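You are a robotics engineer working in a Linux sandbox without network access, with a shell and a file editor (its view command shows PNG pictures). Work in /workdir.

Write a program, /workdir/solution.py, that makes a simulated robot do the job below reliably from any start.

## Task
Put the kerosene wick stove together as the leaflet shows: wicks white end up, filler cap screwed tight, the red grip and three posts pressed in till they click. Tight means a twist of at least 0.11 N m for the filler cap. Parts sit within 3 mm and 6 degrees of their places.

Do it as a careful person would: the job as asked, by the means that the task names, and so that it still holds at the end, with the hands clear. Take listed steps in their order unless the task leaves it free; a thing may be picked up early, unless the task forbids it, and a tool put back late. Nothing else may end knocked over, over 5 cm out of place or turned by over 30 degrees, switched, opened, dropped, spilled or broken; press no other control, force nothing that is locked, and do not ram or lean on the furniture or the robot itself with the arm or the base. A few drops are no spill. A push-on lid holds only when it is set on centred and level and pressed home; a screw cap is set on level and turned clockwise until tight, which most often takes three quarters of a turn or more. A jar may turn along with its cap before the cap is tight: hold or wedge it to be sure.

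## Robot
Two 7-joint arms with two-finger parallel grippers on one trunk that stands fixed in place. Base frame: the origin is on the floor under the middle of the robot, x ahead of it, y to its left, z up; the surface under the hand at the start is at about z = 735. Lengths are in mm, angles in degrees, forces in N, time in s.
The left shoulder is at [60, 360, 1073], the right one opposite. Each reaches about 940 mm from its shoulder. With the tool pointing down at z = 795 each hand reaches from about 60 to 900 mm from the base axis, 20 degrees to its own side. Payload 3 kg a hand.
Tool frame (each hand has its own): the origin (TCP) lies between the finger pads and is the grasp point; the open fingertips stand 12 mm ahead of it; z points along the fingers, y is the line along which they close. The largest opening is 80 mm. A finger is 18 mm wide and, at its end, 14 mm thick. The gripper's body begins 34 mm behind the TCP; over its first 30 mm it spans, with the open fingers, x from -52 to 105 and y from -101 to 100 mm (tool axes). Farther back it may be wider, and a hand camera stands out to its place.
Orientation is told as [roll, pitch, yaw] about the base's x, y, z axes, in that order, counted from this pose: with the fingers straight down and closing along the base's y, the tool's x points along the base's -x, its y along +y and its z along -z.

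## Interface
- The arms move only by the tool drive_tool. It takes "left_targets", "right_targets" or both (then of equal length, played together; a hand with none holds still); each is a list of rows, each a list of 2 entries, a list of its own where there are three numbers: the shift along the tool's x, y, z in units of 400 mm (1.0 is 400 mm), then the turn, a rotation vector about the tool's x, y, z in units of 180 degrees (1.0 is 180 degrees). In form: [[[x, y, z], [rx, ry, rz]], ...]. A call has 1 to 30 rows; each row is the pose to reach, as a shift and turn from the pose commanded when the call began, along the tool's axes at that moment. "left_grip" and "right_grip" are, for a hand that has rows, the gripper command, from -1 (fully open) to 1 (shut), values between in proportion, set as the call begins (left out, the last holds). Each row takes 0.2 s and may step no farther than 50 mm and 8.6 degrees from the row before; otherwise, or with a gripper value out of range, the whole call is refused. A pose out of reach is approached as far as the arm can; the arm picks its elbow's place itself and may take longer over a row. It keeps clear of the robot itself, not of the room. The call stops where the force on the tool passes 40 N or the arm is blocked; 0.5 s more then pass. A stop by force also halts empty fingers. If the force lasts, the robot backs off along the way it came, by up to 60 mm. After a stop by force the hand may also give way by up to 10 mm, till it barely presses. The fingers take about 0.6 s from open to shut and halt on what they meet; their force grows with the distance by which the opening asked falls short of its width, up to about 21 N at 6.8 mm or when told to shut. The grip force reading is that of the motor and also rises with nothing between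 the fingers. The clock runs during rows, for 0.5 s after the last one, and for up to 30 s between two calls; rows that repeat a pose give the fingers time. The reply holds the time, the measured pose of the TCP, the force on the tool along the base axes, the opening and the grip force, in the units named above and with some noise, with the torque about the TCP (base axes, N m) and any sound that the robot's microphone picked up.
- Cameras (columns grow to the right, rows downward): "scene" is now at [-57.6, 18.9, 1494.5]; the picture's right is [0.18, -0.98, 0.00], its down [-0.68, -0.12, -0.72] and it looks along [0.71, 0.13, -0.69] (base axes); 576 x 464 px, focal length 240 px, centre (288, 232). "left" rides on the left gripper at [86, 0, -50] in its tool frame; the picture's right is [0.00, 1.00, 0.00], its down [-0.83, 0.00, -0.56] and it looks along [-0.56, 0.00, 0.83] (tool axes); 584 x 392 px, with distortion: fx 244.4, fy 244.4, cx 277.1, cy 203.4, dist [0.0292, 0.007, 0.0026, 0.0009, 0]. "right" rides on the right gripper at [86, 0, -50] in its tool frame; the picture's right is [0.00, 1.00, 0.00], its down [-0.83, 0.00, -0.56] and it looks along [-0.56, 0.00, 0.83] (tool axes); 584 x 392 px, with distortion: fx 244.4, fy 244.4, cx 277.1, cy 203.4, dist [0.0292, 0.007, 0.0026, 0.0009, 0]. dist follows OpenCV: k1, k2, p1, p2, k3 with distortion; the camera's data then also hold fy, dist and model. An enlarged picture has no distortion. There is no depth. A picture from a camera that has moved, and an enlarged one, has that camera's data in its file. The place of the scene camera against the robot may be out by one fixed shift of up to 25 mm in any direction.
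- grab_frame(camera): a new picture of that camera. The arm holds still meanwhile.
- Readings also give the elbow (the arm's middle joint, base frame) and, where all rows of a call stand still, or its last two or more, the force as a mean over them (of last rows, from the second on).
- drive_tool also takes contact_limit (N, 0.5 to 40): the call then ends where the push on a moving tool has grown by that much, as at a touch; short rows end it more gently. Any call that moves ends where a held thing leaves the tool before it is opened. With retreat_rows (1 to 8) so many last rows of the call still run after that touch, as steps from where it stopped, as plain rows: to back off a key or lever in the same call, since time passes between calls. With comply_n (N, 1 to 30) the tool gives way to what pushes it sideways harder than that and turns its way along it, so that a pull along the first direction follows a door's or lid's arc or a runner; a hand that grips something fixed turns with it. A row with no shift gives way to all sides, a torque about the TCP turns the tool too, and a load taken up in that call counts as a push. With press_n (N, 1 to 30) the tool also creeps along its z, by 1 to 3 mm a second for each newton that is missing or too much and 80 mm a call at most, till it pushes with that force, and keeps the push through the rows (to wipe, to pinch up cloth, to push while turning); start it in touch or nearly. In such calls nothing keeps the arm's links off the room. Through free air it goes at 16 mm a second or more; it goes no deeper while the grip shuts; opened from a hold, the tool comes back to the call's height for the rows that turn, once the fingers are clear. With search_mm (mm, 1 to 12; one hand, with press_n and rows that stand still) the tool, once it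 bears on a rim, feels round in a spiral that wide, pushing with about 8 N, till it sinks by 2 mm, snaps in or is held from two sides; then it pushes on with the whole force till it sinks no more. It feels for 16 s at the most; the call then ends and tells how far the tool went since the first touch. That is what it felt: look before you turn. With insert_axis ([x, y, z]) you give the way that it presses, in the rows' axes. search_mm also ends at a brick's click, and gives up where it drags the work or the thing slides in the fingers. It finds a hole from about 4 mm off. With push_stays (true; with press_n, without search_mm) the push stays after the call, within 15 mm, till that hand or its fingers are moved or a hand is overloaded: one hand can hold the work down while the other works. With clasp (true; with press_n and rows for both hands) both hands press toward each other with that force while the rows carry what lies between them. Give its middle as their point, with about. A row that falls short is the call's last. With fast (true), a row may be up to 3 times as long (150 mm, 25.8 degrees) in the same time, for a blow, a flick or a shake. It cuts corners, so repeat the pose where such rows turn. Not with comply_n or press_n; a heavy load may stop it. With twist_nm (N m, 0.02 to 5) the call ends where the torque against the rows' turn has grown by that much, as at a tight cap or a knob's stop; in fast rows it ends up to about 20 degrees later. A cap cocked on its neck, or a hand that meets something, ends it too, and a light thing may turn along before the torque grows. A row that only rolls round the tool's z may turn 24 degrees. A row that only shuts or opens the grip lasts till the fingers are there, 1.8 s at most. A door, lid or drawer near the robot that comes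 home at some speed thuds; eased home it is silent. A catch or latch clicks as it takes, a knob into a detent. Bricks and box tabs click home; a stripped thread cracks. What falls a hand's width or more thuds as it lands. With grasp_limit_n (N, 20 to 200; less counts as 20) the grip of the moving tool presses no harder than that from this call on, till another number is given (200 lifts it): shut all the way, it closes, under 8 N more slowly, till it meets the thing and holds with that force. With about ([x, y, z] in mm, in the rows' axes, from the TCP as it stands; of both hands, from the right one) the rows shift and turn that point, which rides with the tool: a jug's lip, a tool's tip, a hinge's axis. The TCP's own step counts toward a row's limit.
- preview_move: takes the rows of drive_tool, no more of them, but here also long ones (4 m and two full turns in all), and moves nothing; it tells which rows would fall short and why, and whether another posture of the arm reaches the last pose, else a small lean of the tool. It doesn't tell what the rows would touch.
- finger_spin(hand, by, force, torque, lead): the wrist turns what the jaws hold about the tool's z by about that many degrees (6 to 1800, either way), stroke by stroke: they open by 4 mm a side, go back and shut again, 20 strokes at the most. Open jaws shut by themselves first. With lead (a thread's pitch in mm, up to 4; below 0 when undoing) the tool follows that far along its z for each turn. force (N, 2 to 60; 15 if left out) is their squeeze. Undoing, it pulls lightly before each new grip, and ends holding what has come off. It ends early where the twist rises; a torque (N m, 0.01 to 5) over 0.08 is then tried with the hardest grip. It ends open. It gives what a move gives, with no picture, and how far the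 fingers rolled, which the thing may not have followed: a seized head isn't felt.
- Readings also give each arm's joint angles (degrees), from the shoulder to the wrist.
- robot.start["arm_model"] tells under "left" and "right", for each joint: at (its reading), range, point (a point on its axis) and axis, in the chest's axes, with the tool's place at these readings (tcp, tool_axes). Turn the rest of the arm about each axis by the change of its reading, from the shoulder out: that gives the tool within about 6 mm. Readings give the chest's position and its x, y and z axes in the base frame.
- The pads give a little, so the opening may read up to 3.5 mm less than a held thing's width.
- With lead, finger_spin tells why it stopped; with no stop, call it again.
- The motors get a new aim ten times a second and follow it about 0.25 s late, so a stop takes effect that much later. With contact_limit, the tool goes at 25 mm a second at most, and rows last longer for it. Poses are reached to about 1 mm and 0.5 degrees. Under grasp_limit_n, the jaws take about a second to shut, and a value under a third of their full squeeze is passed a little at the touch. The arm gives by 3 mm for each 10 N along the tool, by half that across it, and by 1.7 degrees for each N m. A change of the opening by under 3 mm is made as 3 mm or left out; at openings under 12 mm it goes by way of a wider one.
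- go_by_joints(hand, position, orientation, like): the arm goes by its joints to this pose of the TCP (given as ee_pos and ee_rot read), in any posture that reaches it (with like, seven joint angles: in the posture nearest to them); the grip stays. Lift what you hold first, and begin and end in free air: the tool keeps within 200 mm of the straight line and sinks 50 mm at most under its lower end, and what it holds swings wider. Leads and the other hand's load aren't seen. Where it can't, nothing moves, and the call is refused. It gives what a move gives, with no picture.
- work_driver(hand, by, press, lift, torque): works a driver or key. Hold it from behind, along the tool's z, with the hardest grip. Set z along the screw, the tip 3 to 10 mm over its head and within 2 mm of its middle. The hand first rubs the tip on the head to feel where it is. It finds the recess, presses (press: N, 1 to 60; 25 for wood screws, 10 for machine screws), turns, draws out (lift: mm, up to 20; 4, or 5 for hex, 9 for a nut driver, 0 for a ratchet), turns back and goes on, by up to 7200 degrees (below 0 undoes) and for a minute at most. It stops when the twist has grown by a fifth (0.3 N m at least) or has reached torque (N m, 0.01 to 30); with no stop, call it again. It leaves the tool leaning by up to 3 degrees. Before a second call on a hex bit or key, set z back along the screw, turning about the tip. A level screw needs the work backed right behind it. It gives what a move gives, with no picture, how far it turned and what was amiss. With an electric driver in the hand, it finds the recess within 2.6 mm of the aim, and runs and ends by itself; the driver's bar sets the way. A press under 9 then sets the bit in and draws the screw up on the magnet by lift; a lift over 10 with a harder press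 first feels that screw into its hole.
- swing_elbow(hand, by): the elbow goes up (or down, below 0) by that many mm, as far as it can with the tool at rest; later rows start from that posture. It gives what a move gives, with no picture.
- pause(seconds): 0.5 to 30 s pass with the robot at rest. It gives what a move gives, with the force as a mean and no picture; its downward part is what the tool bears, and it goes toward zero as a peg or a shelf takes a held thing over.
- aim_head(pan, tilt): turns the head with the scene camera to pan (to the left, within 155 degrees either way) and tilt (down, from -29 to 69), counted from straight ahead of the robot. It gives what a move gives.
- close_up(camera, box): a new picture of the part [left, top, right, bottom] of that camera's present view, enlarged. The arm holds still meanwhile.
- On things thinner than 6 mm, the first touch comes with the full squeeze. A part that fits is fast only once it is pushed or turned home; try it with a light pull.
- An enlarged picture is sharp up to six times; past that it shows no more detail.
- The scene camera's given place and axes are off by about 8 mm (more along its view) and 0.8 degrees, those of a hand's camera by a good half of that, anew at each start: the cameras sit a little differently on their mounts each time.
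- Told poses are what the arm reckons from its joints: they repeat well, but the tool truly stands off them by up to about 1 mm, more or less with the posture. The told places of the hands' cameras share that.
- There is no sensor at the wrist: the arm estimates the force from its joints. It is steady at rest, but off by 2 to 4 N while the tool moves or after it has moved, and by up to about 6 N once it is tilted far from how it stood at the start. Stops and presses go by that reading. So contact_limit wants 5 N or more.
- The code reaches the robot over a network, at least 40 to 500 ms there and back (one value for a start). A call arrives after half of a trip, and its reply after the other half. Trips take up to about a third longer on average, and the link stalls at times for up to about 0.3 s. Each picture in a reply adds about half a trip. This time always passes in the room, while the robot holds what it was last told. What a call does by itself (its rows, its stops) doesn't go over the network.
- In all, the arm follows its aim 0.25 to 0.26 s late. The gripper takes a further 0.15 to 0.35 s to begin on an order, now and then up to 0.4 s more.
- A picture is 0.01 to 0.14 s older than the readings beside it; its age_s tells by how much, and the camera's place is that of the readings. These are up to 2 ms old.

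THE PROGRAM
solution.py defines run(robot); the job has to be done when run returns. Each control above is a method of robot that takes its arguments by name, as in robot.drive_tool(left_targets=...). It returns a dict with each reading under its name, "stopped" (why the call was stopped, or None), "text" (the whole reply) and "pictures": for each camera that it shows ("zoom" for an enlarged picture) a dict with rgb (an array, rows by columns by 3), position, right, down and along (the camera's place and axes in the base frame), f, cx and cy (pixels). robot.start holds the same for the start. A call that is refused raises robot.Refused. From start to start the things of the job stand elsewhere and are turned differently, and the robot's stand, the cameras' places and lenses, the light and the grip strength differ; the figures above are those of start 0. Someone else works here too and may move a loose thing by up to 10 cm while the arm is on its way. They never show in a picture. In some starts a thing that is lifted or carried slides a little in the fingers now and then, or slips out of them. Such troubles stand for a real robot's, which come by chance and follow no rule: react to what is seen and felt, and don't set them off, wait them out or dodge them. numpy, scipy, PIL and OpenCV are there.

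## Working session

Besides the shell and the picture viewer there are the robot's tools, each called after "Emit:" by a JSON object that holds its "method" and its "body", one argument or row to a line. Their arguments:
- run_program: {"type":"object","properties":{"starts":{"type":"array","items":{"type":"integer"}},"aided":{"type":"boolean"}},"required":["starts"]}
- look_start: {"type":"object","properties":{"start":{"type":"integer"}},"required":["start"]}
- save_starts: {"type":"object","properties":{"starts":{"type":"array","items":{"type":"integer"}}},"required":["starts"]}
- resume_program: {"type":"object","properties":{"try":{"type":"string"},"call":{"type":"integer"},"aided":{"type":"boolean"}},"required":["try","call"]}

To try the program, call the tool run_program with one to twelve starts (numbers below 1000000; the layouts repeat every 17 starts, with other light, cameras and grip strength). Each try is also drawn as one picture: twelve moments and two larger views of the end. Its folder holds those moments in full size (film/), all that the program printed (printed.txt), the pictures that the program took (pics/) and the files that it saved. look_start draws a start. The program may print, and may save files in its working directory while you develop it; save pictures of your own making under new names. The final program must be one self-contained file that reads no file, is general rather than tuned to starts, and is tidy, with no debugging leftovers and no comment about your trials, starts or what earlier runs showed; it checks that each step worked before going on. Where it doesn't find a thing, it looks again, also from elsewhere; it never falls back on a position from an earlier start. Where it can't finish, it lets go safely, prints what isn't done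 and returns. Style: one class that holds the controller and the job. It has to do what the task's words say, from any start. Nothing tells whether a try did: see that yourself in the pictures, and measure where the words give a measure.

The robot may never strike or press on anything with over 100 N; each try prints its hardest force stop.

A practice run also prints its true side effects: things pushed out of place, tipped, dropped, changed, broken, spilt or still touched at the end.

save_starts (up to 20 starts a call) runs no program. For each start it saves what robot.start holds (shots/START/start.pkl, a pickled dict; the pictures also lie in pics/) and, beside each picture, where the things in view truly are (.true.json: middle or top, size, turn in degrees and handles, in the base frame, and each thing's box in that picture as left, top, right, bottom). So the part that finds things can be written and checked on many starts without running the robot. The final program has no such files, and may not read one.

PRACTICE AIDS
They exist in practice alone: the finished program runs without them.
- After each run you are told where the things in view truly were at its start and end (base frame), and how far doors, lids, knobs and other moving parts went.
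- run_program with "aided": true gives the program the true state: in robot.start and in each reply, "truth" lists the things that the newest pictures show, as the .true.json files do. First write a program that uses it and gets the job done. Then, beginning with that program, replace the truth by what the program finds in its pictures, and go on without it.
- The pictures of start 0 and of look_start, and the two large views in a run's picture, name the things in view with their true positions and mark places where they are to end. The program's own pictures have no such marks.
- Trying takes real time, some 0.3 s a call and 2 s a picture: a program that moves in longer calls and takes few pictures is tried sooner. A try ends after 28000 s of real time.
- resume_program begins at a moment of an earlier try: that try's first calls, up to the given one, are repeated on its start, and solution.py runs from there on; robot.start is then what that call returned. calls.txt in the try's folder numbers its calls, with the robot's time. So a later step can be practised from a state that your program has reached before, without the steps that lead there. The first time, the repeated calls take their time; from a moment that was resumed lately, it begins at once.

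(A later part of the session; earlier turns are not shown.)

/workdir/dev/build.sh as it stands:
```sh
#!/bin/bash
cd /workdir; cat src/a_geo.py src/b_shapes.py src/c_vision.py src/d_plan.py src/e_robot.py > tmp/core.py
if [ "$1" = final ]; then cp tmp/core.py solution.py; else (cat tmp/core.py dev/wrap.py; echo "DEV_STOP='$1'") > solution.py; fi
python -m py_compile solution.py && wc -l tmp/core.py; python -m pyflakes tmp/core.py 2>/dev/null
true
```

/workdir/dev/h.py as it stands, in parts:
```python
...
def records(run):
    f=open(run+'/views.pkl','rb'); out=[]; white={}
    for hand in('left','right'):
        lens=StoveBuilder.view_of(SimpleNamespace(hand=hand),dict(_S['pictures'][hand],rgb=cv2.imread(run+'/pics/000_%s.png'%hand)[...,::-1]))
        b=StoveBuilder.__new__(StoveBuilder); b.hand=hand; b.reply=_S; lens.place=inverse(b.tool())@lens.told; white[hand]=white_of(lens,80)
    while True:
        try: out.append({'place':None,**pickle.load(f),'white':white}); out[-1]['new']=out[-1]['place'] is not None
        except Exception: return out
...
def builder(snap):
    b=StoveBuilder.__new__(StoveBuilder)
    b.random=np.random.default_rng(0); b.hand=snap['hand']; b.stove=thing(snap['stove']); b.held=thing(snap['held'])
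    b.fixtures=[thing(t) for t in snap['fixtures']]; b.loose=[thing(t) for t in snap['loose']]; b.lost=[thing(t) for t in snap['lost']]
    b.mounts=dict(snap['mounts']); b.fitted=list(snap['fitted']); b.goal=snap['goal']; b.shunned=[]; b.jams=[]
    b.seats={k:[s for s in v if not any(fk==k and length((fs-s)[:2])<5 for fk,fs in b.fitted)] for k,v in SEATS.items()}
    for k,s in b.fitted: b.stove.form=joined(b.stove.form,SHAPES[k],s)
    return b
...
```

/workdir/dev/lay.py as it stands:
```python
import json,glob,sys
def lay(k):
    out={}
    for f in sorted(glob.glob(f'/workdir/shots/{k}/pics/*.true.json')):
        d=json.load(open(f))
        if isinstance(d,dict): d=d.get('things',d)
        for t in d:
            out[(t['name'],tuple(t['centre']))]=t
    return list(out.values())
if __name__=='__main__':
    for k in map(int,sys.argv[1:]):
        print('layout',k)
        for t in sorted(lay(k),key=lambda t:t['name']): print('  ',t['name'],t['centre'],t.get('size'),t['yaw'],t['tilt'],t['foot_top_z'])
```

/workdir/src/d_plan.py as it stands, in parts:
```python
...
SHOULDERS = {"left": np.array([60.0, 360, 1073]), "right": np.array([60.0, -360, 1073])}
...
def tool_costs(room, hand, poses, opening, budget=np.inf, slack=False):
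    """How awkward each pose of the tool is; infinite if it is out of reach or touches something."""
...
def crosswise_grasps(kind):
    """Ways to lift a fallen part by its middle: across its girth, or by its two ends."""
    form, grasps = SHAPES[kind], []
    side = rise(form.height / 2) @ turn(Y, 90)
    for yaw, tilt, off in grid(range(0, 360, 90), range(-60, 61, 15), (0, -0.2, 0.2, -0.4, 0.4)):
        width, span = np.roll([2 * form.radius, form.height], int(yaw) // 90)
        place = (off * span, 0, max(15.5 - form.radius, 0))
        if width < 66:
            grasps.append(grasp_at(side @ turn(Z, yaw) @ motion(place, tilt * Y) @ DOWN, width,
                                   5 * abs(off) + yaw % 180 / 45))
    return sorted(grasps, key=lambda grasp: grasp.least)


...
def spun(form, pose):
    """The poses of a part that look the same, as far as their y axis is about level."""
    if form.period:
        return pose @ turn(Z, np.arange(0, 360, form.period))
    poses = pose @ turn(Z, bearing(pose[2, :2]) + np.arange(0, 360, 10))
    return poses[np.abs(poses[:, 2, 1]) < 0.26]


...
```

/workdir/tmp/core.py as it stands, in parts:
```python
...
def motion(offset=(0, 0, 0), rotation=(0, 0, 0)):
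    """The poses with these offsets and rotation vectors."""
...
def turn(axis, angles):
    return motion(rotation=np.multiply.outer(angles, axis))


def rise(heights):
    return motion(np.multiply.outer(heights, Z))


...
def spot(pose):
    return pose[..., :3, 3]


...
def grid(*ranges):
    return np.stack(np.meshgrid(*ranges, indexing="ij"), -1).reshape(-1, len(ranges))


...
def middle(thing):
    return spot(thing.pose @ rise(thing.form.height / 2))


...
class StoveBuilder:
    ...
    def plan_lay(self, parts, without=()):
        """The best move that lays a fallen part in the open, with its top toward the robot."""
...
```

```bash
cd /workdir && cat dev/p9.py dev/wrap.py dev/sum.sh
```

```text
# random fallen parts: can the planner get them to a seat?  p9.py kind n run...
from h import *
kind,N=sys.argv[1],int(sys.argv[2]); rnd=np.random.default_rng(1)
def solve(b,part,kind):
    seq=[]
    for _ in range(7):
        try: m=b.plan_next(kind)
        except RuntimeError: return seq+['FAIL']
        seat=spot(m.target)[2]>BOARD+40; m.part.pose=m.target
        seq.append('%s%s:%s/%.0f'%(m.hand[0],'' if m.part is part else '-'+m.part.kind[:4],'seat' if seat else 'aside' if is_upright(m.part) else 'lay',m.cost))
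        if seat: return seq
    return seq+['LOOP']
for run in sys.argv[3:]:
    R=records('runs/'+run); need={'wick':4,'post':13,'red grip':0,'narrow sleeve':8,'wide sleeve':9,'drum':10,'filler cap':1}[kind]
    snap=next(r['snap'] for r in R if r['n']>0 and len(r['snap']['fitted'])==need and not r['snap']['held'] and not r['snap']['lost'] and r['snap']['goal'] is not None and length(spot(r['snap']['stove'][1])-r['snap']['goal'])<30)
    done=0
    while done<N:
        b=builder(snap); parts=[p for p in b.loose if p.kind==kind]; part=parts[rnd.integers(len(parts))]
        b.loose=[p for p in b.loose if p.kind!=kind]; f=part.form; room=b.room(); c=middle(part)[:2]+rnd.normal(0,40,2)
        for z in (TABLE,BOARD):
            pose=motion((*c,z+f.radius))@turn(Z,rnd.uniform(0,360))@turn(Y,90)@rise(-f.height/2)
            if -.7<headroom(room[1],pose,f.hull)<1 and abs(room[1][cells(np.array(c))]-z)<1: break
        else: continue
        done+=1; part.pose=pose; b.loose.append(part); t0=time.time()
        print(run[4:],(middle(part)-spot(b.fixtures[1].pose)).round(0),'@%4.0f'%bearing(axis_of(pose)),*solve(b,part,kind),'%.0fs'%(time.time()-t0),flush=True)


# ---- dev wrapper
import sys as _sys, time as _time, pickle as _pickle, traceback as _tb, os as _os, resource as _res
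_sys.path.insert(0,'/workdir/dev')
cv2.setNumThreads(1)
np.set_printoptions(precision=1,suppress=True,linewidth=200)
_log=None; _B=None; _depth=[0]
def _p(*a):
    print('%5.0f %4.0f'%(_B.reply.get('time_s',0) if _B else 0,_time.process_time()),' '*_depth[0],*a,file=_log,flush=True)
def _ps(p):
    if p is None: return '-'
    return '[%.1f %.1f %.1f|t%.0f@%.0f]'%(*spot(p),angle(axis_of(p),Z),bearing(axis_of(p)))
def _ts(p,h):
    if p is None: return '-'
    return '[%.0f %.0f %.0f|t%.0f@%.0f r%.0f s%.0f]'%(*spot(p),angle(axis_of(p),-Z),bearing(axis_of(p)),roll(h,p),length(wrist(h,p)))
def _snap(b):
    f=lambda t:(t.kind,None if t.pose is None else t.pose.copy(),getattr(t,'in_hand',None))
    return dict(hand=b.hand,stove=b.stove and f(b.stove),fixtures=[f(t) for t in b.fixtures],loose=[f(t) for t in b.loose],lost=[f(t) for t in b.lost],held=b.held and f(b.held),fitted=list(b.fitted),mounts=dict(b.mounts),goal=b.goal)
def _trace(name,before=None,after=None):
    f=getattr(StoveBuilder,name)
    def g(self,*a,**k):
        c=before and before(self,*a,**k)
        if isinstance(c,str): _p(name,c)
        _depth[0]+=1
        try: r=f(self,*a,**k)
        except Exception as e:
            if not hasattr(e,'_s'): e._s=1; _p('!!',name,repr(e))
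            raise
        finally: _depth[0]-=1
        if after:
            m=after(self,r,c,*a,**k)
            if m: _p(name,m)
        return r
    setattr(StoveBuilder,name,g)
_n=[0]; _st=[]
def _call_after(s,r,c,control,**k):
    _n[0]+=1; t=s.reply['text']; known=('time_s','left_','right_','chest','head pan','left joints','right joints')
    if control=='close_up':
        _pickle.dump(dict(n=_n[0],place={h:l.place for h,l in s.lenses.items()},pic=s.reply['pictures']['zoom'],reply={k:v for k,v in s.reply.items() if k not in('pictures','text')},snap=_snap(s),where=[f.name for f in _tb.extract_stack() if f.name not in('g','run','call','picture')][-4:]),_pics); _pics.flush(); return
    x=' | '.join(l for l in t.split('\n') if not l.startswith(known) and l.strip() and not l.startswith('stopped: no'))
    x=x.replace("the force on the tool changed by as much as was asked; the commanded pose now lies on the row's line, as far along as the tool got","touch")
    x=' | '.join(l for l in x.split(' | ') if not l.startswith('stops so far'))
    if x or control not in('drive_tool','pause') or 'press_n' in k: return '#%d %s %s %s F%s op%.1f %s'%(_n[0],control,{a:b for a,b in k.items() if a in('press_n','search_mm','by')} or '',s.reading('ee_pos'),s.reading('ft_force'),s.reading('opening'),x[:330])
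_trace('call',None,_call_after)
def _delta(a,b,h=0):
    d=spot(b@rise(h))-spot(a@rise(h)); return 'd%s a%.1f'%(d,length(rotation_of(inverse(a)@b)))
_trace('refit',lambda s,t,v:(t.pose,),lambda s,r,c,t,v:'#%d %s %s %s ev%.2f/%.2f'%(_n[0],t.kind,_ps(t.pose),_delta(c[0],t.pose,t.form.height/2),*evidence(t,[v],s.things())))
_trace('refit_held',lambda s,v:(s.held.in_hand,),lambda s,r,c,v:'#%d %s %s rot%s ev%.2f/%.2f op%.1f'%(_n[0],s.held.kind,_delta(c[0],s.held.in_hand),rotation_of(s.held.in_hand@inverse(c[0])),*evidence(s.held,[v]),s.reading('opening')))
_trace('lose',lambda s,t:'%s %s'%(t.kind,_ps(t.pose)))
_trace('restore',None,lambda s,r,c,t,f,cl:'%s %s mid%s b%.2f %s'%(t.kind,_ps(f.pose),middle(f),f.belief,'HINT' if among(t,s.lost) else ''))
_trace('accept',lambda s,t,seat:'%s %s off%s'%(t.kind,seat,spot(inverse(s.stove.pose)@t.pose)-seat))
_trace('lower',None,lambda s,r,c,g:'gap %.1f err%s F%s'%(r,(spot(s.tool())-spot(g))[:2],s.reading('ft_force')))
_trace('checked',None,lambda s,m,c,p:'#%d %s %s cost%.1f grasp%s t%.0f pick%s put%s %s'%(_n[0],m.hand,m.part.kind if hasattr(m,'part') else '',m.cost,spot(m.grasp.pose),angle(axis_of(m.grasp.pose),-Z),_ts(m.pick,m.hand),_ts(m.put,m.hand),'ASIDE' if hasattr(m,'part') and spot(m.target)[2]<BOARD+40 else ''))
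_trace('calibrate',None,lambda s,r,c,t,*a:'%s views%d %s %s'%(t.kind,len(r),_ps(t.pose),np.r_[spot(s.mounts[s.hand]),10*rotation_of(s.mounts[s.hand])]))
_trace('find_landmark',None,lambda s,r,c,*a:'%s yaw%.1f'%(_ps(r.pose),bearing(r.pose[:,0])))
_trace('survey',None,lambda s,r,c:'%s'%[np.r_[spot(m),10*rotation_of(m)] for m in s.mounts.values()])
_trace('choose_goal',None,lambda s,r,c:'%s rel%s'%(r,r-spot(s.fixtures[-1].pose)))
_trace('recognise',lambda s,v,near=None,span=None:'#%d views%d near%s lost%s'%(_n[0],len(v),near,[t.kind for t in s.lost][:4]))
for _m in ('step','pick','put','fasten','travel','approach','bring_stove_near'): _trace(_m)
class _Proxy:
    def __init__(s,r): s.r=r
    def __getattr__(s,n): return getattr(s.r,n)
    def preview_move(s,**k):
        _n[0]+=1
        try: a=s.r.preview_move(**k)
        except Exception as e: _p('preview refused',e); raise
        if 'every row is in reach' not in a['text']: _p('preview',len(list(k.values())[0]),a['text'][:260].replace('\n',' | '))
        return a
def _collect():
    from lay import lay
    k=int(_os.getcwd().split('start')[-1])%17
    _B.recognise=lambda *a:None; _B.find_lost=lambda *a:None
    _B.survey()
    for t in sorted(lay(k),key=lambda t:t['centre'][1]):
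        if (t['tilt']>3 and 'stove body' not in t['name'] and any(w in t['name'] for w in('wick t','grip','sleeve'))):
            place=np.array([*t['centre'][:2],BOARD+10.])
            _B.use(min(SHOULDERS,key=lambda h:length(place-SHOULDERS[h])-120*(h==_B.hand)))
            _p('study',t['name'],t['centre'],t['tilt'])
            for heading,slant in [(-90,28),(0,28),(90,28)]: _B.look(place,heading,slant,280,130)
def run(robot):
    global _log,_B,_pics
    _log=open('log.txt','w'); _pics=open('views.pkl','wb'); t0=_time.time()
    _B=StoveBuilder(_Proxy(robot))
    if DEV_STOP:
        try: eval(DEV_STOP)
        except Exception: _p(_tb.format_exc())
    else:
        try: _B.run()
        except Exception: _p(_tb.format_exc()); print(_tb.format_exc()[-600:])
    _pickle.dump(dict(n=-1,snap=_snap(_B)),_pics); _pics.close()
    _p('END',[(k,len(v)) for k,v in _B.seats.items() if v],'real %.0f mem %d'%(_time.time()-t0,_res.getrusage(0).ru_maxrss/1024))
def _creep():
    b=_B; room=room_of([make('bench',motion((800,100,BOARD)))]); b.hand='right'
    for hand,p,t,yaw in [('left',(760,100,960),0,0),('left',(600,0,960),20,60),('left',(820,150,960),30,-60),('right',(800,-200,960),20,90),('right',(780,60,960),35,-60),('right',(600,-300,960),0,0)]:
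        if hand!=b.hand: b.glide(room,PARKED[b.hand]); b.hand=hand
        goal=motion(p)@turn(Y,-t)@turn(Z,yaw)@DOWN
        b.glide(room,goal); out=[]
        for k in range(5):
            out.append(np.r_[spot(b.tool())-spot(goal),10*length(rotation_of(inverse(goal)@b.tool()))]); b.call('pause',seconds=0.5)
        _p(hand,p,*out)
    b.glide(room,PARKED[b.hand]); b.hand='left'
    for p,t,az,yaw in [((535,25,900),40,0,-150),((676,191,950),50,-55,-60),((560,100,900),40,0,0),((600,300,950),60,30,-120)]:
        goal=motion(p)@motion(rotation=swing(-Z,polar(np.tan(np.radians(t)),az,-1)))@turn(Z,yaw)@DOWN
        try: b.glide(room,goal)
        except Exception as e: _p(e)
        _p(_ts(goal,'left'),'bend %.0f'%bend('left',goal),b.reading('joint angles'))
    b.untangle(); _p(b.reading('ee_pos'),b.reading('ee_rot'),b.reading('joint angles'),b.reply['text'][-300:])
_NAMES={'burner drum':'drum','filler cap':'filler cap','flame spreader':'spreader','narrow pierced sleeve':'narrow sleeve','pan support':'pan support','stove post':'post','wick raiser grip':'red grip','wick tube':'wick','wide pierced sleeve':'wide sleeve'}
def _drops(quota,low=25,high=70):
    b=_B; rnd=np.random.default_rng(int(_os.getcwd().split('start')[-1])); put=b.put; rec=b.recognise; quota=dict(quota)
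    def dropping(move):
        k=b.held.kind
        if quota.get(k,0)>0 and length(spot(b.tool())-spot(move.pick if move.pick is not None else move.put))<10:
            quota[k]-=1; h=rnd.uniform(low,high); _p('FORCED DROP',k,'%.0f'%h)
            b.drive(rise([h/4,h/2,h])@b.tool()); b.drive(rise([5,15,30])@b.tool(),move.grasp.opening)
            b.call('pause',seconds=1)
        put(move)
    def recognise(views,near=None,span=None):
        lost=list(b.lost); rec(views,near,span)
        for t in lost if len(lost)<4 else ():
            T=b.reply.get('truth',[]); T=T.get('things',[]) if isinstance(T,dict) else T; T=[x for x in T if _NAMES.get(x.get('name'))==t.kind]
            if T and t.pose is not None:
                x=min(T,key=lambda x:length(np.array(x.get('middle',x.get('centre',[0,0,0])))-middle(t))); _p('TRUTH',t.kind,x.get('centre'),'tilt',x.get('tilt'),'believed',middle(t),'t%.0f'%angle(axis_of(t.pose),Z),'LOST' if among(t,b.lost) else '')
    b.put=dropping; b.recognise=recognise; b.run()
#!/bin/bash
for d in /workdir/runs/$1_*; do echo "== $(basename $d)"; grep "FORCED\|TRUTH\|!!\|lose\|preview\|ASIDE\|search_mm\|END\|out of reach\|go_by\|Traceback\|thud\|crack" $d/log.txt | sed 's/grasp\[.*\] t\([0-9]*\) pick/t\1 pick/; s/call #[0-9]* drive_tool//; s/RuntimeError//; s/  */ /g' | cut -c1-${2:-190} | uniq | head -${3:-40}; done
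```

```bash
cd /workdir && python - <<'E'
import sys; sys.path.insert(0,'dev'); from ed import *
sub(D,"""    for yaw, tilt, off in grid(range(0, 360, 90), range(-60, 61, 15), (0, -0.2, 0.2, -0.4, 0.4)):
""","""    offsets = (0, -0.05, 0.05, -0.2, 0.2, -0.4, 0.4)
    for yaw, tilt, off in grid(range(0, 360, 90), range(-60, 61, 15), offsets):
""")
E
dev/build.sh ""; cd dev; timeout 560 python p9.py post 5 025_start83 025_start31 024_start39
```

```text
1644 tmp/core.pyTraceback (most recent call last):
  File "/workdir/dev/p9.py", line 14, in <module>
    R=records('runs/'+run); need={'wick':4,'post':13,'red grip':0,'narrow sleeve':8,'wide sleeve':9,'drum':10,'filler cap':1}[kind]
  File "/workdir/dev/h.py", line 14, in records
    f=open(run+'/views.pkl','rb'); out=[]; white={}
FileNotFoundError: [Errno 2] No such file or directory: 'runs/025_start83/views.pkl'
```

```bash
cd /workdir && cat src/a_geo.py src/b_shapes.py
```

```text
"""Puts the kerosene wick stove together with two arms and their hand cameras.

The cameras are calibrated on the tank and the racks, and the parts are found by matching their
edges in many pictures. Grasps and paths are checked against a height map of all that was found.

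Lengths are in mm and angles in degrees. A pose is a 4 x 4 matrix, or a stack of them. A part's
own frame lies in the middle of its underside, with z pointing up when the part is in its place.
"""
from contextlib import suppress
from functools import cache, partial
from types import SimpleNamespace

import cv2
import numpy as np
from scipy.linalg import block_diag
from scipy.spatial.distance import cdist
from scipy.spatial.transform import Rotation

X, Y, Z = np.eye(3)


# ---------------------------------------------------------------------------------- poses

def motion(offset=(0, 0, 0), rotation=(0, 0, 0)):
    """The poses with these offsets and rotation vectors."""
    offset, rotation = np.asarray(offset, float), np.asarray(rotation, float)
    matrices = Rotation.from_rotvec(np.radians(rotation).reshape(-1, 3)).as_matrix()
    pose = np.tile(np.eye(4), np.broadcast_shapes(offset.shape, rotation.shape)[:-1] + (1, 1))
    pose[..., :3, :3] = matrices.reshape(rotation.shape + (3,))
    pose[..., :3, 3] = offset
    return pose


def turn(axis, angles):
    return motion(rotation=np.multiply.outer(angles, axis))


def rise(heights):
    return motion(np.multiply.outer(heights, Z))


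def inverse(pose):
    return np.linalg.inv(pose)


def spot(pose):
    return pose[..., :3, 3]


def axis_of(pose):
    return pose[..., :3, 2]


def rotation_of(pose):
    return np.degrees(Rotation.from_matrix(pose[..., :3, :3]).as_rotvec())


def carry(pose, points):
    """Points given in the frame of a pose, told in the frame that the pose is given in."""
    return points @ np.swapaxes(pose[..., :3, :3], -1, -2) + pose[..., None, :3, 3]


def length(vectors):
    return np.linalg.norm(vectors, axis=-1)


def unit(vectors):
    return vectors / np.maximum(length(vectors), 1e-9)[..., None]


def angle(a, b):
    return np.degrees(np.arccos(np.clip(np.sum(unit(a) * unit(b), -1), -1, 1)))


def swing(a, b):
    """The shortest rotation vector that turns the direction a into b."""
    return unit(np.cross(a, b)) * angle(a, b)[..., None]


def bearing(vectors):
    return np.degrees(np.arctan2(vectors[..., 1], vectors[..., 0]))


def polar(radius, angles, z=0.0):
    a = np.radians(angles)
    return np.stack(np.broadcast_arrays(radius * np.cos(a), radius * np.sin(a), z), -1)


def wrap(angles):
    return (angles + 180) % 360 - 180


def ramp(values, zero, one):
    return np.clip((values - zero) / (one - zero), 0, 1)


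def grid(*ranges):
    return np.stack(np.meshgrid(*ranges, indexing="ij"), -1).reshape(-1, len(ranges))


def spread(low, high, step):
    return np.linspace(low, high, int(np.ceil((high - low) / step)) + 1)


def box(low, high, step=2.0):
    """Points on the faces of a box."""
    points = grid(*(spread(a, b, step) for a, b in zip(low, high)))
    return points[(np.isclose(points, low) | np.isclose(points, high)).any(1)]


def apart(points, distance, count):
    """Indices of the first so many points that keep a distance from each other."""
    left, chosen = np.arange(len(points)), []
    while len(left) and len(chosen) < count:
        chosen.append(left[0])
        left = left[length(points[left] - points[left[0]]) > distance]
    return np.array(chosen, int)


# --------------------------------------------------------------------------------- shapes

def piece(edges, skin, tubes=()):
    """Points on the edges that show, points on the surface, and the tubes that hide things.

    An edge point is a row of: its centre, its radius, the way out from the centre (zero on a
    tube's side, where that depends on the eye) and its face (1 up, -1 down, 2 a hole, 0 a side,
    3 a side that mirrors the ground and so only shows from abreast).
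    A tube is a row of: the middle of its underside, its height, its radius and that of its bore.
    """
    return SimpleNamespace(edges=np.reshape(edges, (-1, 7)).astype(np.float32), skin=skin,
                           tubes=np.reshape(tubes, (-1, 6)))


def tube(radius, low, high, edges="", bore=0.0, at=0 * Z):
    """An upright cylinder. Edges that show: t(op), b(ottom), h(ole), s(ides), m(irroring sides)."""
    rows = []
    for mark, r, z, face in (("t", radius, high, 1), ("b", radius, low, -1), ("h", bore, high, 2)):
        if mark in edges:
            ways = polar(1, np.linspace(0, 360, int(min(10 + r, 56)), endpoint=False))
            rows += [[*(at + z * Z), r, *way[:2], face] for way in ways]
    heights = np.linspace(low, high, int(np.clip((high - low) / 4, 2, min(radius, 14))) + 2)[1:-1]
    for face in (face for mark, face in (("s", 0), ("m", 3)) if mark in edges):
        rows += [[*(at + z * Z), r, 0, 0, face] for r in (radius, -radius) for z in heights]
    rings = [(radius, z) for z in spread(low, high, 2)]
    rings += [(r, z) for r in spread(bore, radius, 1.5) for z in (low, high)]
    skin = np.vstack([at + polar(r, spread(0, 360, 100 / max(r, 1)), z) for r, z in rings])
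    return piece(rows, skin, [*(at + low * Z), high - low, radius, bore])


def slab(low, high, top, step=None, yaw=0):
    """A flat top between two corners. With a step, its edges show."""
    pose, rows = turn(Z, yaw), []
    for x, y, _ in box((*low, 0), (*high, 0), step) if step else ():
        way = np.isclose((x, y), high) * 1.0 - np.isclose((x, y), low)
        if np.isclose(length(way), 1):
            rows.append([*pose[:3, :3] @ (x, y, top), 0, *pose[:2, :2] @ way, 1])
    return piece(rows, carry(pose, box((*low, top), (*high, top))))


def shifted(whole, offset):
    return piece(whole.edges + np.r_[offset, 0, 0, 0, 0], whole.skin + offset,
                 whole.tubes + np.r_[offset, 0, 0, 0])


def shape(pieces, period=None, paint=(), marks=()):
    """What a thing looks like and the room that it takes.

    It looks the same again after a turn by the period, or after any turn if there is none. Its
    paint gives the colours that show at some points, or heights along its axis. Its marks are
    faint edges that tell its ends apart.
    """
    form = SimpleNamespace(**{key: np.vstack([getattr(p, key) for p in pieces])
                              for key in ("edges", "skin", "tubes")})
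    form.period = period
    form.paint = {colour: places if np.ndim(places) > 1 else np.outer(places, Z)
                  for colour, places in dict(paint).items()}
    form.marks = marks and shape(marks)
    form.height, form.radius = form.skin[:, 2].max(), length(form.skin[:, :2]).max()
    cells = np.round(form.skin / np.clip(form.radius / 4, 3, 8))
    form.hull = form.skin[np.unique(cells, axis=0, return_index=True)[1]]
    return form


def joined(whole, part, seat):
    """The shape of a whole with a part on it. What lies deep in the part's bore is too dark to see."""
    radii, heights = length(whole.edges[:, :2]) + np.abs(whole.edges[:, 3]), whole.edges[:, 2] - seat[2]
    dark = (radii < part.tubes[0, 5]) & (heights > -5) & (heights < part.height - 30)
    return shape([piece(whole.edges[~dark], whole.skin, whole.tubes), shifted(part, seat)], period=360)


def make(kind, pose, form=None):
    return SimpleNamespace(kind=kind, form=form or SHAPES[kind], pose=pose, searches=0, fast=False)


def middle(thing):
    return spot(thing.pose @ rise(thing.form.height / 2))


def skin_of(things):
    return np.vstack([np.zeros((0, 3))] + [carry(thing.pose, thing.form.skin) for thing in things])


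def among(thing, things):
    return any(thing is other for other in things)


def is_upright(thing):
    return angle(axis_of(thing.pose), Z) < 5


def gap_between(a, b):
    return cdist(carry(a.pose, a.form.hull), carry(b.pose, b.form.hull)).min()


def overlap(a, b):
    """Whether much of one thing would lie inside the other."""
    x, y, z = carry(inverse(b.pose) @ a.pose, a.form.hull).T
    tubes = b.form.tubes.T[..., None]
    radii = np.hypot(x - tubes[0], y - tubes[1])
    inside = (radii < tubes[4]) & (radii >= tubes[5]) & (z > tubes[2]) & (z < tubes[2] + tubes[3])
    return inside.any(0).mean() > 0.08


TABLE, BOARD = 735.0, 747.0
THIRDS, SIXTHS = np.arange(0, 360, 120), np.arange(0, 360, 60)
NECK, SPINDLE = polar(87, 180), polar(87, -60)
SHAPES = {
    "tank": shape(
        [tube(106, 0, 42), tube(98, 42, 49), tube(20.4, 49, 64, "t"),
         tube(46.7, 49, 58.8, "h", 45.3), tube(59.8, 49, 60, "sth", 57.8),
         tube(9.4, 49, 62.2, "th", 7.8, NECK), tube(6.7, 49, 53.8, "t", at=SPINDLE),
         tube(2.5, 53, 66, at=SPINDLE)]
        + [tube(9, 49, 70, "sth", 7.5, at) for at in polar(36, SIXTHS)]
        + [tube(10.8, 49, 68, "sth", 9, at) for at in polar(84, THIRDS)], period=360),
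    "neck": shape([tube(9.4, 0, 13.2)]),
    "racks": shape(
        [slab((-35, -125), (-5, 125), 15, 8), slab((33, -125), (67, 5), 24, 8)]
        + [tube(6.8, 14, 15, "t", at=at) for at in grid([-20], range(-105, 106, 42), [0])]
        + [tube(15, 0, 14.5, at=at) for at in grid([-20], range(-105, 106, 21), [0])]
        + [tube(17, 0, 23.5, at=at) for at in grid([50], range(-105, 0, 45), [0])],
        period=360),
    "wick": shape([tube(5.8, 0, 36, "bst"), tube(5.4, 36, 44, "s"), tube(4.6, 44, 45.6, "t")],
                  paint={"brass": (6, 14, 22), "white": (42, 45)}),
    "filler cap": shape([tube(14.5, 0, 16.8, "bst")], paint={"brass": (3, 9, 15)}),
    "red grip": shape([tube(11.9, 0, 18.8, "bst")], marks=[tube(12, 13.3, 18.8, "b")],
                      paint={"red": polar(10.7, range(0, 360, 15), (1.2, 17.6) * 12)}),
    "narrow sleeve": shape([tube(25.8, 0, 84, "bsth", 22.8)]),
    "wide sleeve": shape([tube(51.5, 0, 90, "bsth", 49.1)]),
    "drum": shape([tube(65.5, 0, 108, "bsth", 62)]),
    "spreader": shape([tube(21, 0, 6), tube(28.8, 6, 9.5, "t"), tube(7.6, 9.5, 27, "st")],
                      paint={"grey": (2, 9, 20)}),
    "post": shape([tube(7, 0, 12, "bs"), tube(7, 12, 70, "m"), tube(7, 70, 120.8, "st"),
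                   tube(4, 120.8, 130, "s"), tube(2, 130, 134)], paint={"grey": (95, 110, 125)}),
    "pan support": shape(
        [tube(85.6, 0.5, 3.5, "th", 79.4)]
        + [tube(11.5, 0, 8, "th", 4.7, at) for at in polar(84, THIRDS)]
        + [slab((35, -3), (94, 3), 22.5, 6, yaw) for yaw in THIRDS + 60],
        period=120, paint={"grey": polar(82.5, range(15, 360, 30), 3)}),
    # The board, with the leaflet behind it and the tub beside it.
    "bench": shape([slab((-170, -440), (170, 440), 0), slab((180, -190), (300, 260), 320),
                    slab((-110, 470), (300, 750), 160)]),
}
RACKS = np.array([-120.0, -250, 0])  # in the board's frame

# Where the parts belong in the tank's frame, in the order of the leaflet's steps.
SEATS = {
    "red grip": [SPINDLE + 54 * Z], "filler cap": [NECK + 56 * Z], "wick": polar(36, SIXTHS, 50),
    "narrow sleeve": [50 * Z], "wide sleeve": [50 * Z], "drum": [50 * Z], "spreader": [126 * Z],
    "post": polar(84, THIRDS, 50), "pan support": [171 * Z],
}
```

```bash
cd /workdir && timeout 570 python dev/p9.py post 5 025_start83 025_start31 024_start39
```

```text
start83 [ -37. -252.    7.] @ 112 FAIL 33s
start83 [  15. -391.    7.] @  83 r:seat/24 3s
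start83 [ -17. -336.    7.] @ 109 FAIL 25s
start83 [  45. -230.    7.] @ -70 FAIL 29s
start83 [  11. -398.    7.] @ -78 r:seat/15 4s
start31 [ -52. -167.    7.] @  94 r:lay/16 r:seat/16 14s
start31 [ -74. -203.    7.] @-126 r:lay/10 r:seat/16 15s
start31 [-117. -114.    7.] @ -13 FAIL 16s
start31 [ -69. -410.    7.] @ 139 r:lay/10 r:seat/16 15s
start31 [  54. -383.    7.] @  33 FAIL 12s
start39 [-208. -385.   -5.] @ -69 r:lay/3 r:seat/23 44s
start39 [-129. -437.    7.] @-128 r:seat/18 6s
start39 [-127. -441.    7.] @ 180 l:seat/16 7s
start39 [ -96. -392.    7.] @  98 r:lay/5 r:seat/23 58s
start39 [-179. -447.   -5.] @  96 r:lay/7 r:seat/23 50s
```

```bash
cd /workdir && cat src/c_vision.py
```

```text
# --------------------------------------------------------------------------------- vision

def outline(edges, eyes):
    """For each eye (in the thing's frame): edge points, their tangents, and which face the eye."""
    centres, radii, faces = edges[:, :3], edges[:, 3], edges[:, 6]
    x, y, z = np.moveaxis(eyes[:, None, :].astype(np.float32) - centres, -1, 0)
    away = np.hypot(x, y) + 1e-6
    cos = np.minimum(np.abs(radii) / away, 1)
    sin = np.sqrt(1 - cos * cos) * np.sign(radii)
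    side = faces % 3 == 0
    wx = np.where(side, (cos * x - sin * y) / away, edges[:, 4])
    wy = np.where(side, (cos * y + sin * x) / away, edges[:, 5])
    points = centres + np.stack([wx, wy, 0 * wx], -1) * np.abs(radii)[:, None]
    tangents = np.stack([-wy * ~side, wx * ~side, side + 0 * wx], -1)
    flank = (wx * x + wy * y > radii) & (faces != 2)
    abreast = (cos < 0.5) & ((faces == 0) | (np.abs(z) < 0.7 * away))
    return points, tangents, np.where(side, abreast, flank | (z * faces > 0))


def blocked(tubes, points, eye):
    """Which points the tubes hide from the eye; all in the same frame."""
    start, ray = points - tubes[:, None, :3], eye - points + 1e-6
    height, radius, bore = tubes.T[3:, :, None]
    ends = np.clip([(z - start[..., 2]) / ray[:, 2] for z in (0.2, height - 0.2)], 0, 1)
    first, last, start, ray = ends.min(0), ends.max(0), start[..., :2], ray[:, :2]
    nearest = np.clip(-np.sum(start * ray, -1) / np.sum(ray * ray, -1), first, last)
    radii = length(start + np.stack([nearest, first, last])[..., None] * ray)
    return ((last > first) & (radii[0] < radius - 0.2) & (radii.max(0) > bore + 0.2)).any(0)


def pixels(view, points):
    """Where points, given in the camera's frame, show in its picture."""
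    return points[..., :2] / np.maximum(points[..., 2:], 1) * view.focal + view.centre


def sample(image, places):
    """Values of an image at places (any shape x 2); zero outside of it."""
    flat = places.reshape(-1, 2).astype(np.float32)
    rows = np.pad(flat, ((0, -len(flat) % 1024 or 1024), (0, 0))).reshape(-1, 1024, 2)
    values = cv2.remap(image, rows, None, cv2.INTER_LINEAR).reshape(-1, *image.shape[2:])
    return values[:len(flat)].reshape(places.shape[:-1] + image.shape[2:])


def in_sight(view, points, others=()):
    """Where points of the room show in a view, and which of them nothing hides."""
    local = carry(inverse(view.camera), points)
    places = pixels(view, local)
    shown = sample(view.range, places) > np.abs(local[..., 2])
    for other in others:
        frame = inverse(other.pose)
        local, eye = carry(frame, points[shown]), spot(frame @ view.camera)
        bounds = np.array([[0, 0, -1, other.form.height + 2, other.form.radius + 1, -1]])
        hidden = blocked(bounds, local, eye)
        if hidden.any():
            hidden[hidden] = blocked(other.form.tubes, local[hidden], eye)
            shown[shown] = ~hidden
    return places, shown


def hide(view, things):
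    """The same view, with its range of sight ending just before the things."""
    local = carry(inverse(view.camera), skin_of(things))
    places = np.round(pixels(view, local)).astype(int)
    inside = np.all((places >= 0) & (places < view.range.shape[::-1]), 1) & (local[:, 2] > 0)
    depth = np.full_like(view.range, np.inf)
    np.minimum.at(depth, tuple(places[inside].T[::-1]), local[inside, 2].astype(np.float32) - 1)
    depth = np.minimum(view.range, cv2.erode(depth, np.ones((3, 3))))
    return SimpleNamespace(**{**vars(view), "range": depth})


def masked(view, points):
    """The same view, with its range of sight ending before the hull round some points."""
    local, depth = carry(inverse(view.camera), points), view.range.copy()
    local = local[local[:, 2] > 15]
    corners = cv2.convexHull(np.round(pixels(view, local)).astype(np.int32))
    cv2.fillConvexPoly(depth, corners, float(local[:, 2].min()))
    cv2.polylines(depth, [corners], True, float(local[:, 2].min()), 7)
    return SimpleNamespace(**{**vars(view), "range": np.minimum(view.range, depth)})


def visible_edges(thing, view, others):
    """The thing's edge points in sight, where they show, and their directions in the picture."""
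    eye = spot(inverse(thing.pose) @ view.camera)
    points, tangents, facing = (a[0] for a in outline(thing.form.edges, eye[None]))
    points, tangents = points[facing], tangents[facing]
    places, shown = in_sight(view, carry(thing.pose, points), others)
    points, places = points[shown], places[shown]
    ahead = pixels(view, carry(inverse(view.camera) @ thing.pose, points + 0.1 * tangents[shown]))
    return points, places, unit(ahead - places)


def edge_field(image):
    """Per pixel, the doubled direction of the edge there; its length goes from 0 to 1."""
    gx, gy = (cv2.Sobel(image, -1, *d) / 8 for d in ((1, 0), (0, 1)))
    xx, yy, xy = ((a * b).mean(2) for a, b in ((gx, gx), (gy, gy), (gx, gy)))
    strongest = cv2.dilate(xx + yy, np.ones((5, 5)))
    return np.dstack([yy - xx, -2 * xy]) / (strongest + 2.5 ** 2)[..., None]


def agreement(values, x, y):
    """How well values of the edge field agree with edges in the directions x, y."""
    return (values[..., 0] * (x * x - y * y) + values[..., 1] * 2 * x * y) / (x * x + y * y + 1e-9)


def edge_share(form, poses, views, blur, most=None):
    """For each pose, the share of the form's edges that the views show within blur (mm)."""
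    edges = form.edges[::len(form.edges) // most + 1] if most else form.edges
    sums, counts = np.zeros((2, len(poses)))
    for view in views:
        frame = inverse(view.camera).astype(np.float32)
        middles = carry(frame, spot(poses) + axis_of(poses) * form.height / 2)
        inside = np.flatnonzero(sample(view.range, pixels(view, middles)))
        if not len(inside):
            continue
        sigma = np.clip(blur * view.focal / np.median(middles[inside, 2]), 0.3, 8)
        field = np.dstack([cv2.GaussianBlur(view.field, (0, 0), sigma), view.range])
        for some in np.array_split(inside, len(inside) * len(edges) // 50000 + 1):
            local = frame @ poses[some].astype(np.float32)
            eyes = -np.einsum("nij,ni->nj", local[:, :3, :3], spot(local))
            points, tangents, facing = outline(edges, eyes)
            points, tangents = carry(local, points), tangents @ local[:, :3, :3].swapaxes(1, 2)
            ways = tangents[..., :2] * points[..., 2:] - points[..., :2] * tangents[..., 2:]
            values = sample(field, pixels(view, points))
            weights = facing & (values[..., 2] > np.abs(points[..., 2]))
            sums[some] += np.sum(agreement(values, ways[..., 0], ways[..., 1]) * weights, 1)
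            counts[some] += np.sum(weights, 1)
    return sums / (counts + 0.5 * len(edges))


def white_of(lens, opening):
    """The colour cast of a hand camera, from how it shows the light grey roots of the fingers."""
    points = grid([11], np.outer((1, -1), opening / 2 + np.arange(9, 16, 2)).ravel(), (-16, -20, -24))
    colours = sample(lens.image, pixels(lens, carry(inverse(lens.place), points))) + 4
    return np.clip(np.median(colours / colours[:, 1:2], 0), 0.8, 1.25)


def colour_share(colour, points, views, unseen=0.0):
    """For each group of points (groups x points x 3), the share that the views show in a colour."""
    sums, counts = np.zeros((2,) + points.shape[:2])
    for view in views:
        places, shown = in_sight(view, points)
        red, green, blue = (sample(view.image, places[shown]) + 4).T
        warm, yellow = np.log(red / green), np.log(green / blue)
        grey = ramp(np.abs(warm) + np.abs(yellow), 0.34, 0.22)
        sums[shown] += {"red": ramp(warm, 0.4, 0.6), "grey": grey,
                        "brass": ramp(yellow, 0.42, 0.58) * ramp(warm, 0.68, 0.53),
                        "white": grey * ramp(green / view.brightness, 0.8, 1.1)}[colour]
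        counts += shown
    return (sums.sum(1) + unseen / 2) / (counts.sum(1) + 1 / 2)


def paint_share(form, poses, views):
    """For each pose, how far the views show the form's colours where they belong (0 to 1)."""
    shares = np.ones(len(poses))
    for colour, points in form.paint.items():
        share = colour_share(colour, carry(poses, points), views, 0.5)
        shares *= ramp(share, 0.3, 0.95) if colour == "red" else ramp(share, 0.1, 0.45)
    return shares


def evidence(thing, views, others=(), slack=0.7):
    """How well the views show a thing within slack (mm) of its pose, from 0 to 1, and how many
    whole outlines of it they should show."""
    values = [np.zeros(0)]
    for view in views:
        _, places, along = visible_edges(thing, view, [*others, thing])
        reach = slack * view.focal / length(middle(thing) - spot(view.camera))
        across = np.multiply.outer(spread(-reach, reach, 0.6), along[:, ::-1] * (1, -1))
        values.append(agreement(sample(view.field, places + across), *along.T).max(0))
    values = np.concatenate(values)
    return values.sum() / max(len(values), 1), len(values) / len(thing.form.edges)


def belief(thing, views, slack=0.8):
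    share, seen = evidence(thing, views, (), slack)
    return share * seen / (seen + 0.4) * paint_share(thing.form, thing.pose[None], views)[0]


def turned_over(thing):
    return make(thing.kind, thing.pose @ rise(thing.form.height) @ turn(X, 180), thing.form)


def marks_share(thing, views):
    return evidence(make(thing.kind, thing.pose, thing.form.marks), views, [thing])[0]


def match(thing, view, others, reach):
    """Finds the picture's edges within reach (mm) of the thing's own.

    Gives the edge points in the thing's frame, their normals in the picture, where the edges lie
    along those, and how strong they are.
    """
    points, places, along = visible_edges(thing, view, [*others, thing])
    normals = along[:, ::-1] * (1, -1)
    depths = carry(inverse(view.camera) @ thing.pose, points)[:, 2]
    span = np.maximum(reach * view.focal / depths, 1.5)
    widest = int(span.max(initial=0) + 2)
    steps = spread(-widest, widest, 0.5)
    lines = places[:, None] + steps[:, None] * normals[:, None]
    profile = sum(sample(view.image, lines + k * along[:, None]) for k in (-1.5, 0, 1.5)) / 3
    slope = length(profile[:, 2:] - profile[:, :-2]) / 3 ** 0.5
    left, peak, right, steps = slope[:, :-2], slope[:, 1:-1], slope[:, 2:], steps[2:-2]
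    strength = peak ** 2 / (peak ** 2 + 5.0 ** 2) * ((peak >= left) & (peak > right))
    strength *= np.abs(steps) <= span[:, None]
    best = np.argmax(strength * np.sqrt(peak) * np.exp(-(steps / span[:, None]) ** 2), 1)
    left, peak, right, strength = (a[np.arange(len(best)), best]
                                   for a in (left, peak, right, strength))
    rest = np.clip(0.25 * (right - left) / (2 * peak - left - right + 1e-6), -0.25, 0.25)
    return SimpleNamespace(points=points, normals=normals, strength=strength,
                           edges=np.sum(places * normals, 1) + steps[best] + rest)


def misfit(found, thing, view):
    """How far (mm) the matched edges lie off, and how that changes with a small motion of the
    thing and of the camera, each in its own frame."""
    local = inverse(view.camera) @ thing.pose
    points = carry(local, found.points)
    errors = np.sum(pixels(view, points) * found.normals, 1) - found.edges
    pull = np.c_[found.normals, -np.sum(found.normals * points[:, :2], 1) / points[:, 2]]
    own = pull @ local[:3, :3]
    return (errors * points[:, 2] / view.focal,
            np.c_[own, np.radians(np.cross(found.points, own))],
            -np.c_[pull, np.radians(np.cross(points, pull))])


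def doubt(thing, shifts, turns, axes=None):
    """The weight of what is known of a pose, given how far it may shift along and turn about the
    axes of another pose, or else about its middle along the room's axes."""
    to_axes = inverse(motion(middle(thing)) if axes is None else axes) @ thing.pose
    rotation = to_axes[:3, :3]
    lever = np.radians(np.cross(spot(to_axes), rotation.T).T)
    rows = np.block([[rotation, lever], [np.zeros((3, 3)), rotation]]) / np.r_[shifts, turns][:, None]
    return rows.T @ rows + np.diag([0, 0, 0, 0, 0, 0 if thing.form.period else 1e4])


def standing(thing, shift, turning=10):
    return doubt(thing, (shift, shift, 0.01), (0.01, 0.01, turning))


def adjust(things, doubts, views, others, reaches, mounts=None, first=None):
    """Moves the things, and the cameras on their mounts if given, till the edges agree.

    Each round matches edges within one of the reaches; first may give the matches to begin with.
    """
    hands, count = sorted({view.hand for view in views}) if mounts else [], len(things)
    known = block_diag(*doubts, *[np.diag(np.repeat([5.0, 0.5], 3) ** -2)] * len(hands))
    total = np.concatenate([np.zeros(6 * count)]
                           + [np.r_[spot(mounts[h]), rotation_of(mounts[h])] for h in hands])
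    for reach in reaches:
        matches = first or [(i, view, match(thing, view, others, reach))
                            for i, thing in enumerate(things) for view in views]
        for scale in (50, 5, 1, 0.4) if first else (0.4 * reach,) * 3:
            matrix, vector = known.copy(), known @ total
            for i, view, found in (m for m in matches if len(m[2].points)):
                errors, by_thing, by_camera = misfit(found, things[i], view)
                blocks = [i] + [count + k for k, hand in enumerate(hands) if hand == view.hand]
                columns = np.add.outer(6 * np.array(blocks), np.arange(6)).ravel()
                slopes = np.c_[by_thing, by_camera][:, :len(columns)]
                weighted = slopes.T * found.strength / (1 + (errors / scale) ** 2) / 0.7 ** 2
                matrix[np.ix_(columns, columns)] += weighted @ slopes
                vector[columns] += weighted @ errors
            steps = -np.linalg.solve(matrix, vector).reshape(-1, 6)
            total += steps.ravel()
            for thing, step in zip(things, steps):
                thing.pose = thing.pose @ motion(step[:3], step[3:])
            for hand, step in zip(hands, steps[count:]):
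                mounts[hand] = mounts[hand] @ motion(step[:3], step[3:])
            for view in views if mounts else ():
                view.camera = view.told @ mounts[view.hand]
        first = None


def jolted(thing, view, others, pivot):
    """The pose that a view shows, if the thing may have slid a little and turned about a pivot.

    It keeps its pose unless another one fits clearly better.
    """
    points, _, along = visible_edges(thing, view, others)
    x, y, yaw = grid(spread(-9, 9, 1.5), spread(-9, 9, 1.5), spread(-16, 16, 1.3)).T
    poses = motion(pivot + np.c_[x, y, 0 * x]) @ turn(Z, yaw) @ motion(-pivot) @ thing.pose
    blur = 0.7 * view.focal / length(pivot - spot(view.camera))
    places = pixels(view, carry(np.float32(inverse(view.camera) @ poses), points))
    scores = agreement(sample(cv2.GaussianBlur(view.field, (0, 0), blur), places), *along.T).sum(1)
    found = make(thing.kind, poses[np.argmax(scores - np.abs(yaw) / 10)], thing.form)
    rest = [other for other in others if other is not thing]
    adjust([found], [standing(found, 3, 0.6)], [view], rest, (1.5, 0.8))
    gain = evidence(found, [view], rest)[0] - evidence(thing, [view], rest)[0]
    return found.pose if (gain - 0.05) * len(points) > 6 else thing.pose


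def locate(kind, pose, view, stages):
    """Finds an upright thing near a pose in the view of a camera that isn't calibrated yet.

    Each stage searches a span with a step, at some turns.
    """
    thing = make(kind, pose)
    for span, step, yaws in [*stages, (2, 0.7, range(-2, 3))]:
        x, y, yaw = grid(spread(-span, span, step), spread(-span, span, step), yaws).T
        poses = motion(np.c_[x, y, 0 * x]) @ thing.pose @ turn(Z, yaw)
        scores = edge_share(thing.form, poses, [view], step / 2.5) * (1 - np.hypot(x, y) / 1000)
        thing.pose = poses[np.argmax(scores)]
    adjust([thing], [doubt(thing, (5, 5, 5), (1, 1, 2))], [view], [], (2, 1.2, 0.8))
    share, seen = evidence(thing, [view])
    return thing if share > 0.4 and seen > 0.3 else None


def guesses(form, ground, tilt, views, count):
    """The likeliest poses of a thing that has this tilt and rests over one of the ground's points."""
    leaning = turn(Y, tilt) @ rise(-form.height / 2)
    middles = ground.points - carry(leaning, form.hull)[:, 2].min() * Z
    if form.paint:
        colour, points = list(form.paint.items())[0 if tilt else -1]
        centred = tilt and not form.period or colour == "red"
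        probes = middles[:, None] + (0 if centred else carry(leaning, points))
        shares = colour_share(colour, probes, views)
        likeliest = np.argsort(-shares)[:600 if tilt and colour != "grey" else 4000]
        middles = middles[likeliest[shares[likeliest] > 0.15]]
    step = 600 / max(form.height * np.sin(np.radians(tilt)), 40)
    yaws = np.arange(0, 360 if tilt % 180 else (form.period or 0) % 360 or 1, step)
    poses = (motion(middles)[:, None] @ turn(Z, yaws) @ leaning).reshape(-1, 4, 4)
    for most, keep in ((14, 30000), (24 + int(form.radius), 3000)):
        if len(poses) > keep or keep == 3000:
            scores = edge_share(form, poses, views, 1.2 + form.radius / 40, most)
            best = np.argsort(-scores)[:keep]
            poses, scores = poses[best], scores[best]
    points = carry(poses, form.hull[::len(form.hull) // 60])
    buried = np.mean(points[..., 2] < ground.tops[cells(points)] - 28, 1) > 0.08 + 3 / form.radius
    poses = poses[np.argsort(-scores * paint_share(form, poses, views) * ~buried)]
    features = np.c_[spot(poses @ rise(form.height / 2)), 15 * axis_of(poses)]
    return poses[apart(features, 8 + form.radius / 5, count)]


def rested(form, poses, ground):
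    """The poses lifted out of the bench, or let down onto what is under them."""
    sunk, afloat = -headroom(ground.bench, poses, form.hull), headroom(ground.tops, poses, form.hull)
    return rise(np.maximum(sunk, 0) - np.maximum(afloat, 0)) @ poses


def polish(form, poses, leaning, ground, views, random):
    """Improves each pose by trying smaller and smaller changes, and tells how good it then is.

    Only the leaning ones may change their tilt.
    """
    def best(trials, blur, most=None):
        flat = rested(form, trials.reshape(-1, 4, 4), ground)
        scores = edge_share(form, flat, views, blur, most) * paint_share(form, flat, views)
        chosen = scores.reshape(len(trials), -1).argmax(1) + trials.shape[1] * np.arange(len(trials))
        return flat[chosen], scores[chosen]

    size = (len(poses), 40)
    for scale in (2.5, 2.0, 1.6, 1.2, 0.9, 0.6):
        if form.period and scale >= 2:
            poses, _ = best(poses[:, None] @ turn(Z, np.arange(0, form.period, 2)), 0.6 * scale)
        steps = random.normal(0, scale, size + (6,)) * (random.random(size + (6,)) < 0.6)
        steps[:, 0] = steps[~leaning, :, 2:5] = 0
        pivots = motion(spot(poses[:, None] @ rise(form.height * random.integers(0, 2, size))))
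        turns = np.degrees(steps[..., 3:] * 2 / np.hypot(form.height, 2 * form.radius))
        changes = pivots @ motion(steps[..., :3], turns) @ inverse(pivots)
        poses, scores = best(changes @ poses[:, None], 0.6 * scale, 100)
    return poses, scores


def candidates(model, ground, tilts, views, count, random):
    """Well matched copies of a thing of which there are so many, the most believable first.

    At a tilt that is no multiple of 90 degrees the thing leans on something, at any angle.
    """
    form, found = model.form, []
    starts = [(pose, leans) for tilt in tilts
              for pose in guesses(form, ground, tilt, views, count + (6 if tilt else 20))
              for leans in ([False, True] if tilt == 0 else [tilt % 90 != 0])]
    if not starts or not views:
        return []
    poses, leaning = (np.array(column) for column in zip(*starts))
    poses, scores = polish(form, poses, leaning, ground, views, random)
    for k in np.argsort(-scores)[:4 * count + 6]:
        first, give = make(model.kind, poses[k], form), 8 if leaning[k] else 0.1
        ends = [first, turned_over(first)] if abs(poses[k, 2, 2]) < 0.9 else [first]
        if form.marks:
            ends = [max(ends, key=partial(marks_share, views=views))]
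        for thing in ends:
            if scores[k] > 0.6 * scores.max() and belief(thing, views, 1.5) > 0.25:
                known = doubt(thing, (3, 3, give / 10), (give, give, 8))
                adjust([thing], [known], views, [], (1.5, 1))
                unlikely = 0.04 * leaning[k] + 0.1 * (axis_of(thing.pose)[2] < -0.9)
                thing.belief = belief(thing, views) - unlikely
                found.append(thing)
    return sorted(found, key=lambda thing: -thing.belief)
```

```bash
cd /workdir && cat > dev/p10.py <<'E'
from h import *
def case(run,c,yaw):
    R=records('runs/'+run); kind='post'
    snap=next(r['snap'] for r in R if r['n']>0 and len(r['snap']['fitted'])==13 and not r['snap']['held'] and not r['snap']['lost'] and r['snap']['goal'] is not None)
    b=builder(snap); part=[p for p in b.loose if p.kind==kind][0]; b.loose=[p for p in b.loose if p.kind!=kind]; f=part.form
    part.pose=motion(spot(b.fixtures[1].pose)+(*c,7))@turn(Z,yaw)@turn(Y,90)@rise(-f.height/2); b.loose.append(part)
    print(run,middle(part).round(),[(p.kind,middle(p).round()) for p in b.loose],'stove',spot(b.stove.pose).round())
    for name,room in (('all',b.room()),('alone',b.room([p for p in b.loose if p is not part]))):
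      for hand in SHOULDERS:
        n=0;best=np.inf
        for g in crosswise_grasps(kind):
            poses=spun(f,part.pose)@g.pose
            c_=tool_costs(room,hand,poses,g.opening); n+=np.isfinite(c_).sum(); best=min(best,c_.min())
        print(name,hand,n,best)
    print('lay',b.plan_lay([part]))
case('025_start83',(45,-230),-70)
case('025_start31',(54,-383),33)
case('025_start83',(-17,-336),109)
E
timeout 500 python dev/p10.py 2>&1 | cut -c1-300
```

```text
025_start83 [792. -40. 754.] [('pan support', array([655., 550., 758.])), ('post', array([792., -40., 754.]))] stove [708. 153. 747.]
all left 0 inf
all right 0 inf
alone left 0 inf
alone right 0 inf
lay None
025_start31 [ 851. -243.  754.] [('pan support', array([775., 503., 758.])), ('post', array([ 851., -243.,  754.]))] stove [739. 148. 747.]
all left 0 inf
all right 7 1.5515580325829923
alone left 0 inf
alone right 7 1.5515580325829923
lay None
025_start83 [ 730. -146.  754.] [('pan support', array([655., 550., 758.])), ('post', array([ 730., -146.,  754.]))] stove [708. 153. 747.]
all left 0 inf
all right 26 0.0
alone left 0 inf
alone right 26 0.0
lay None
```

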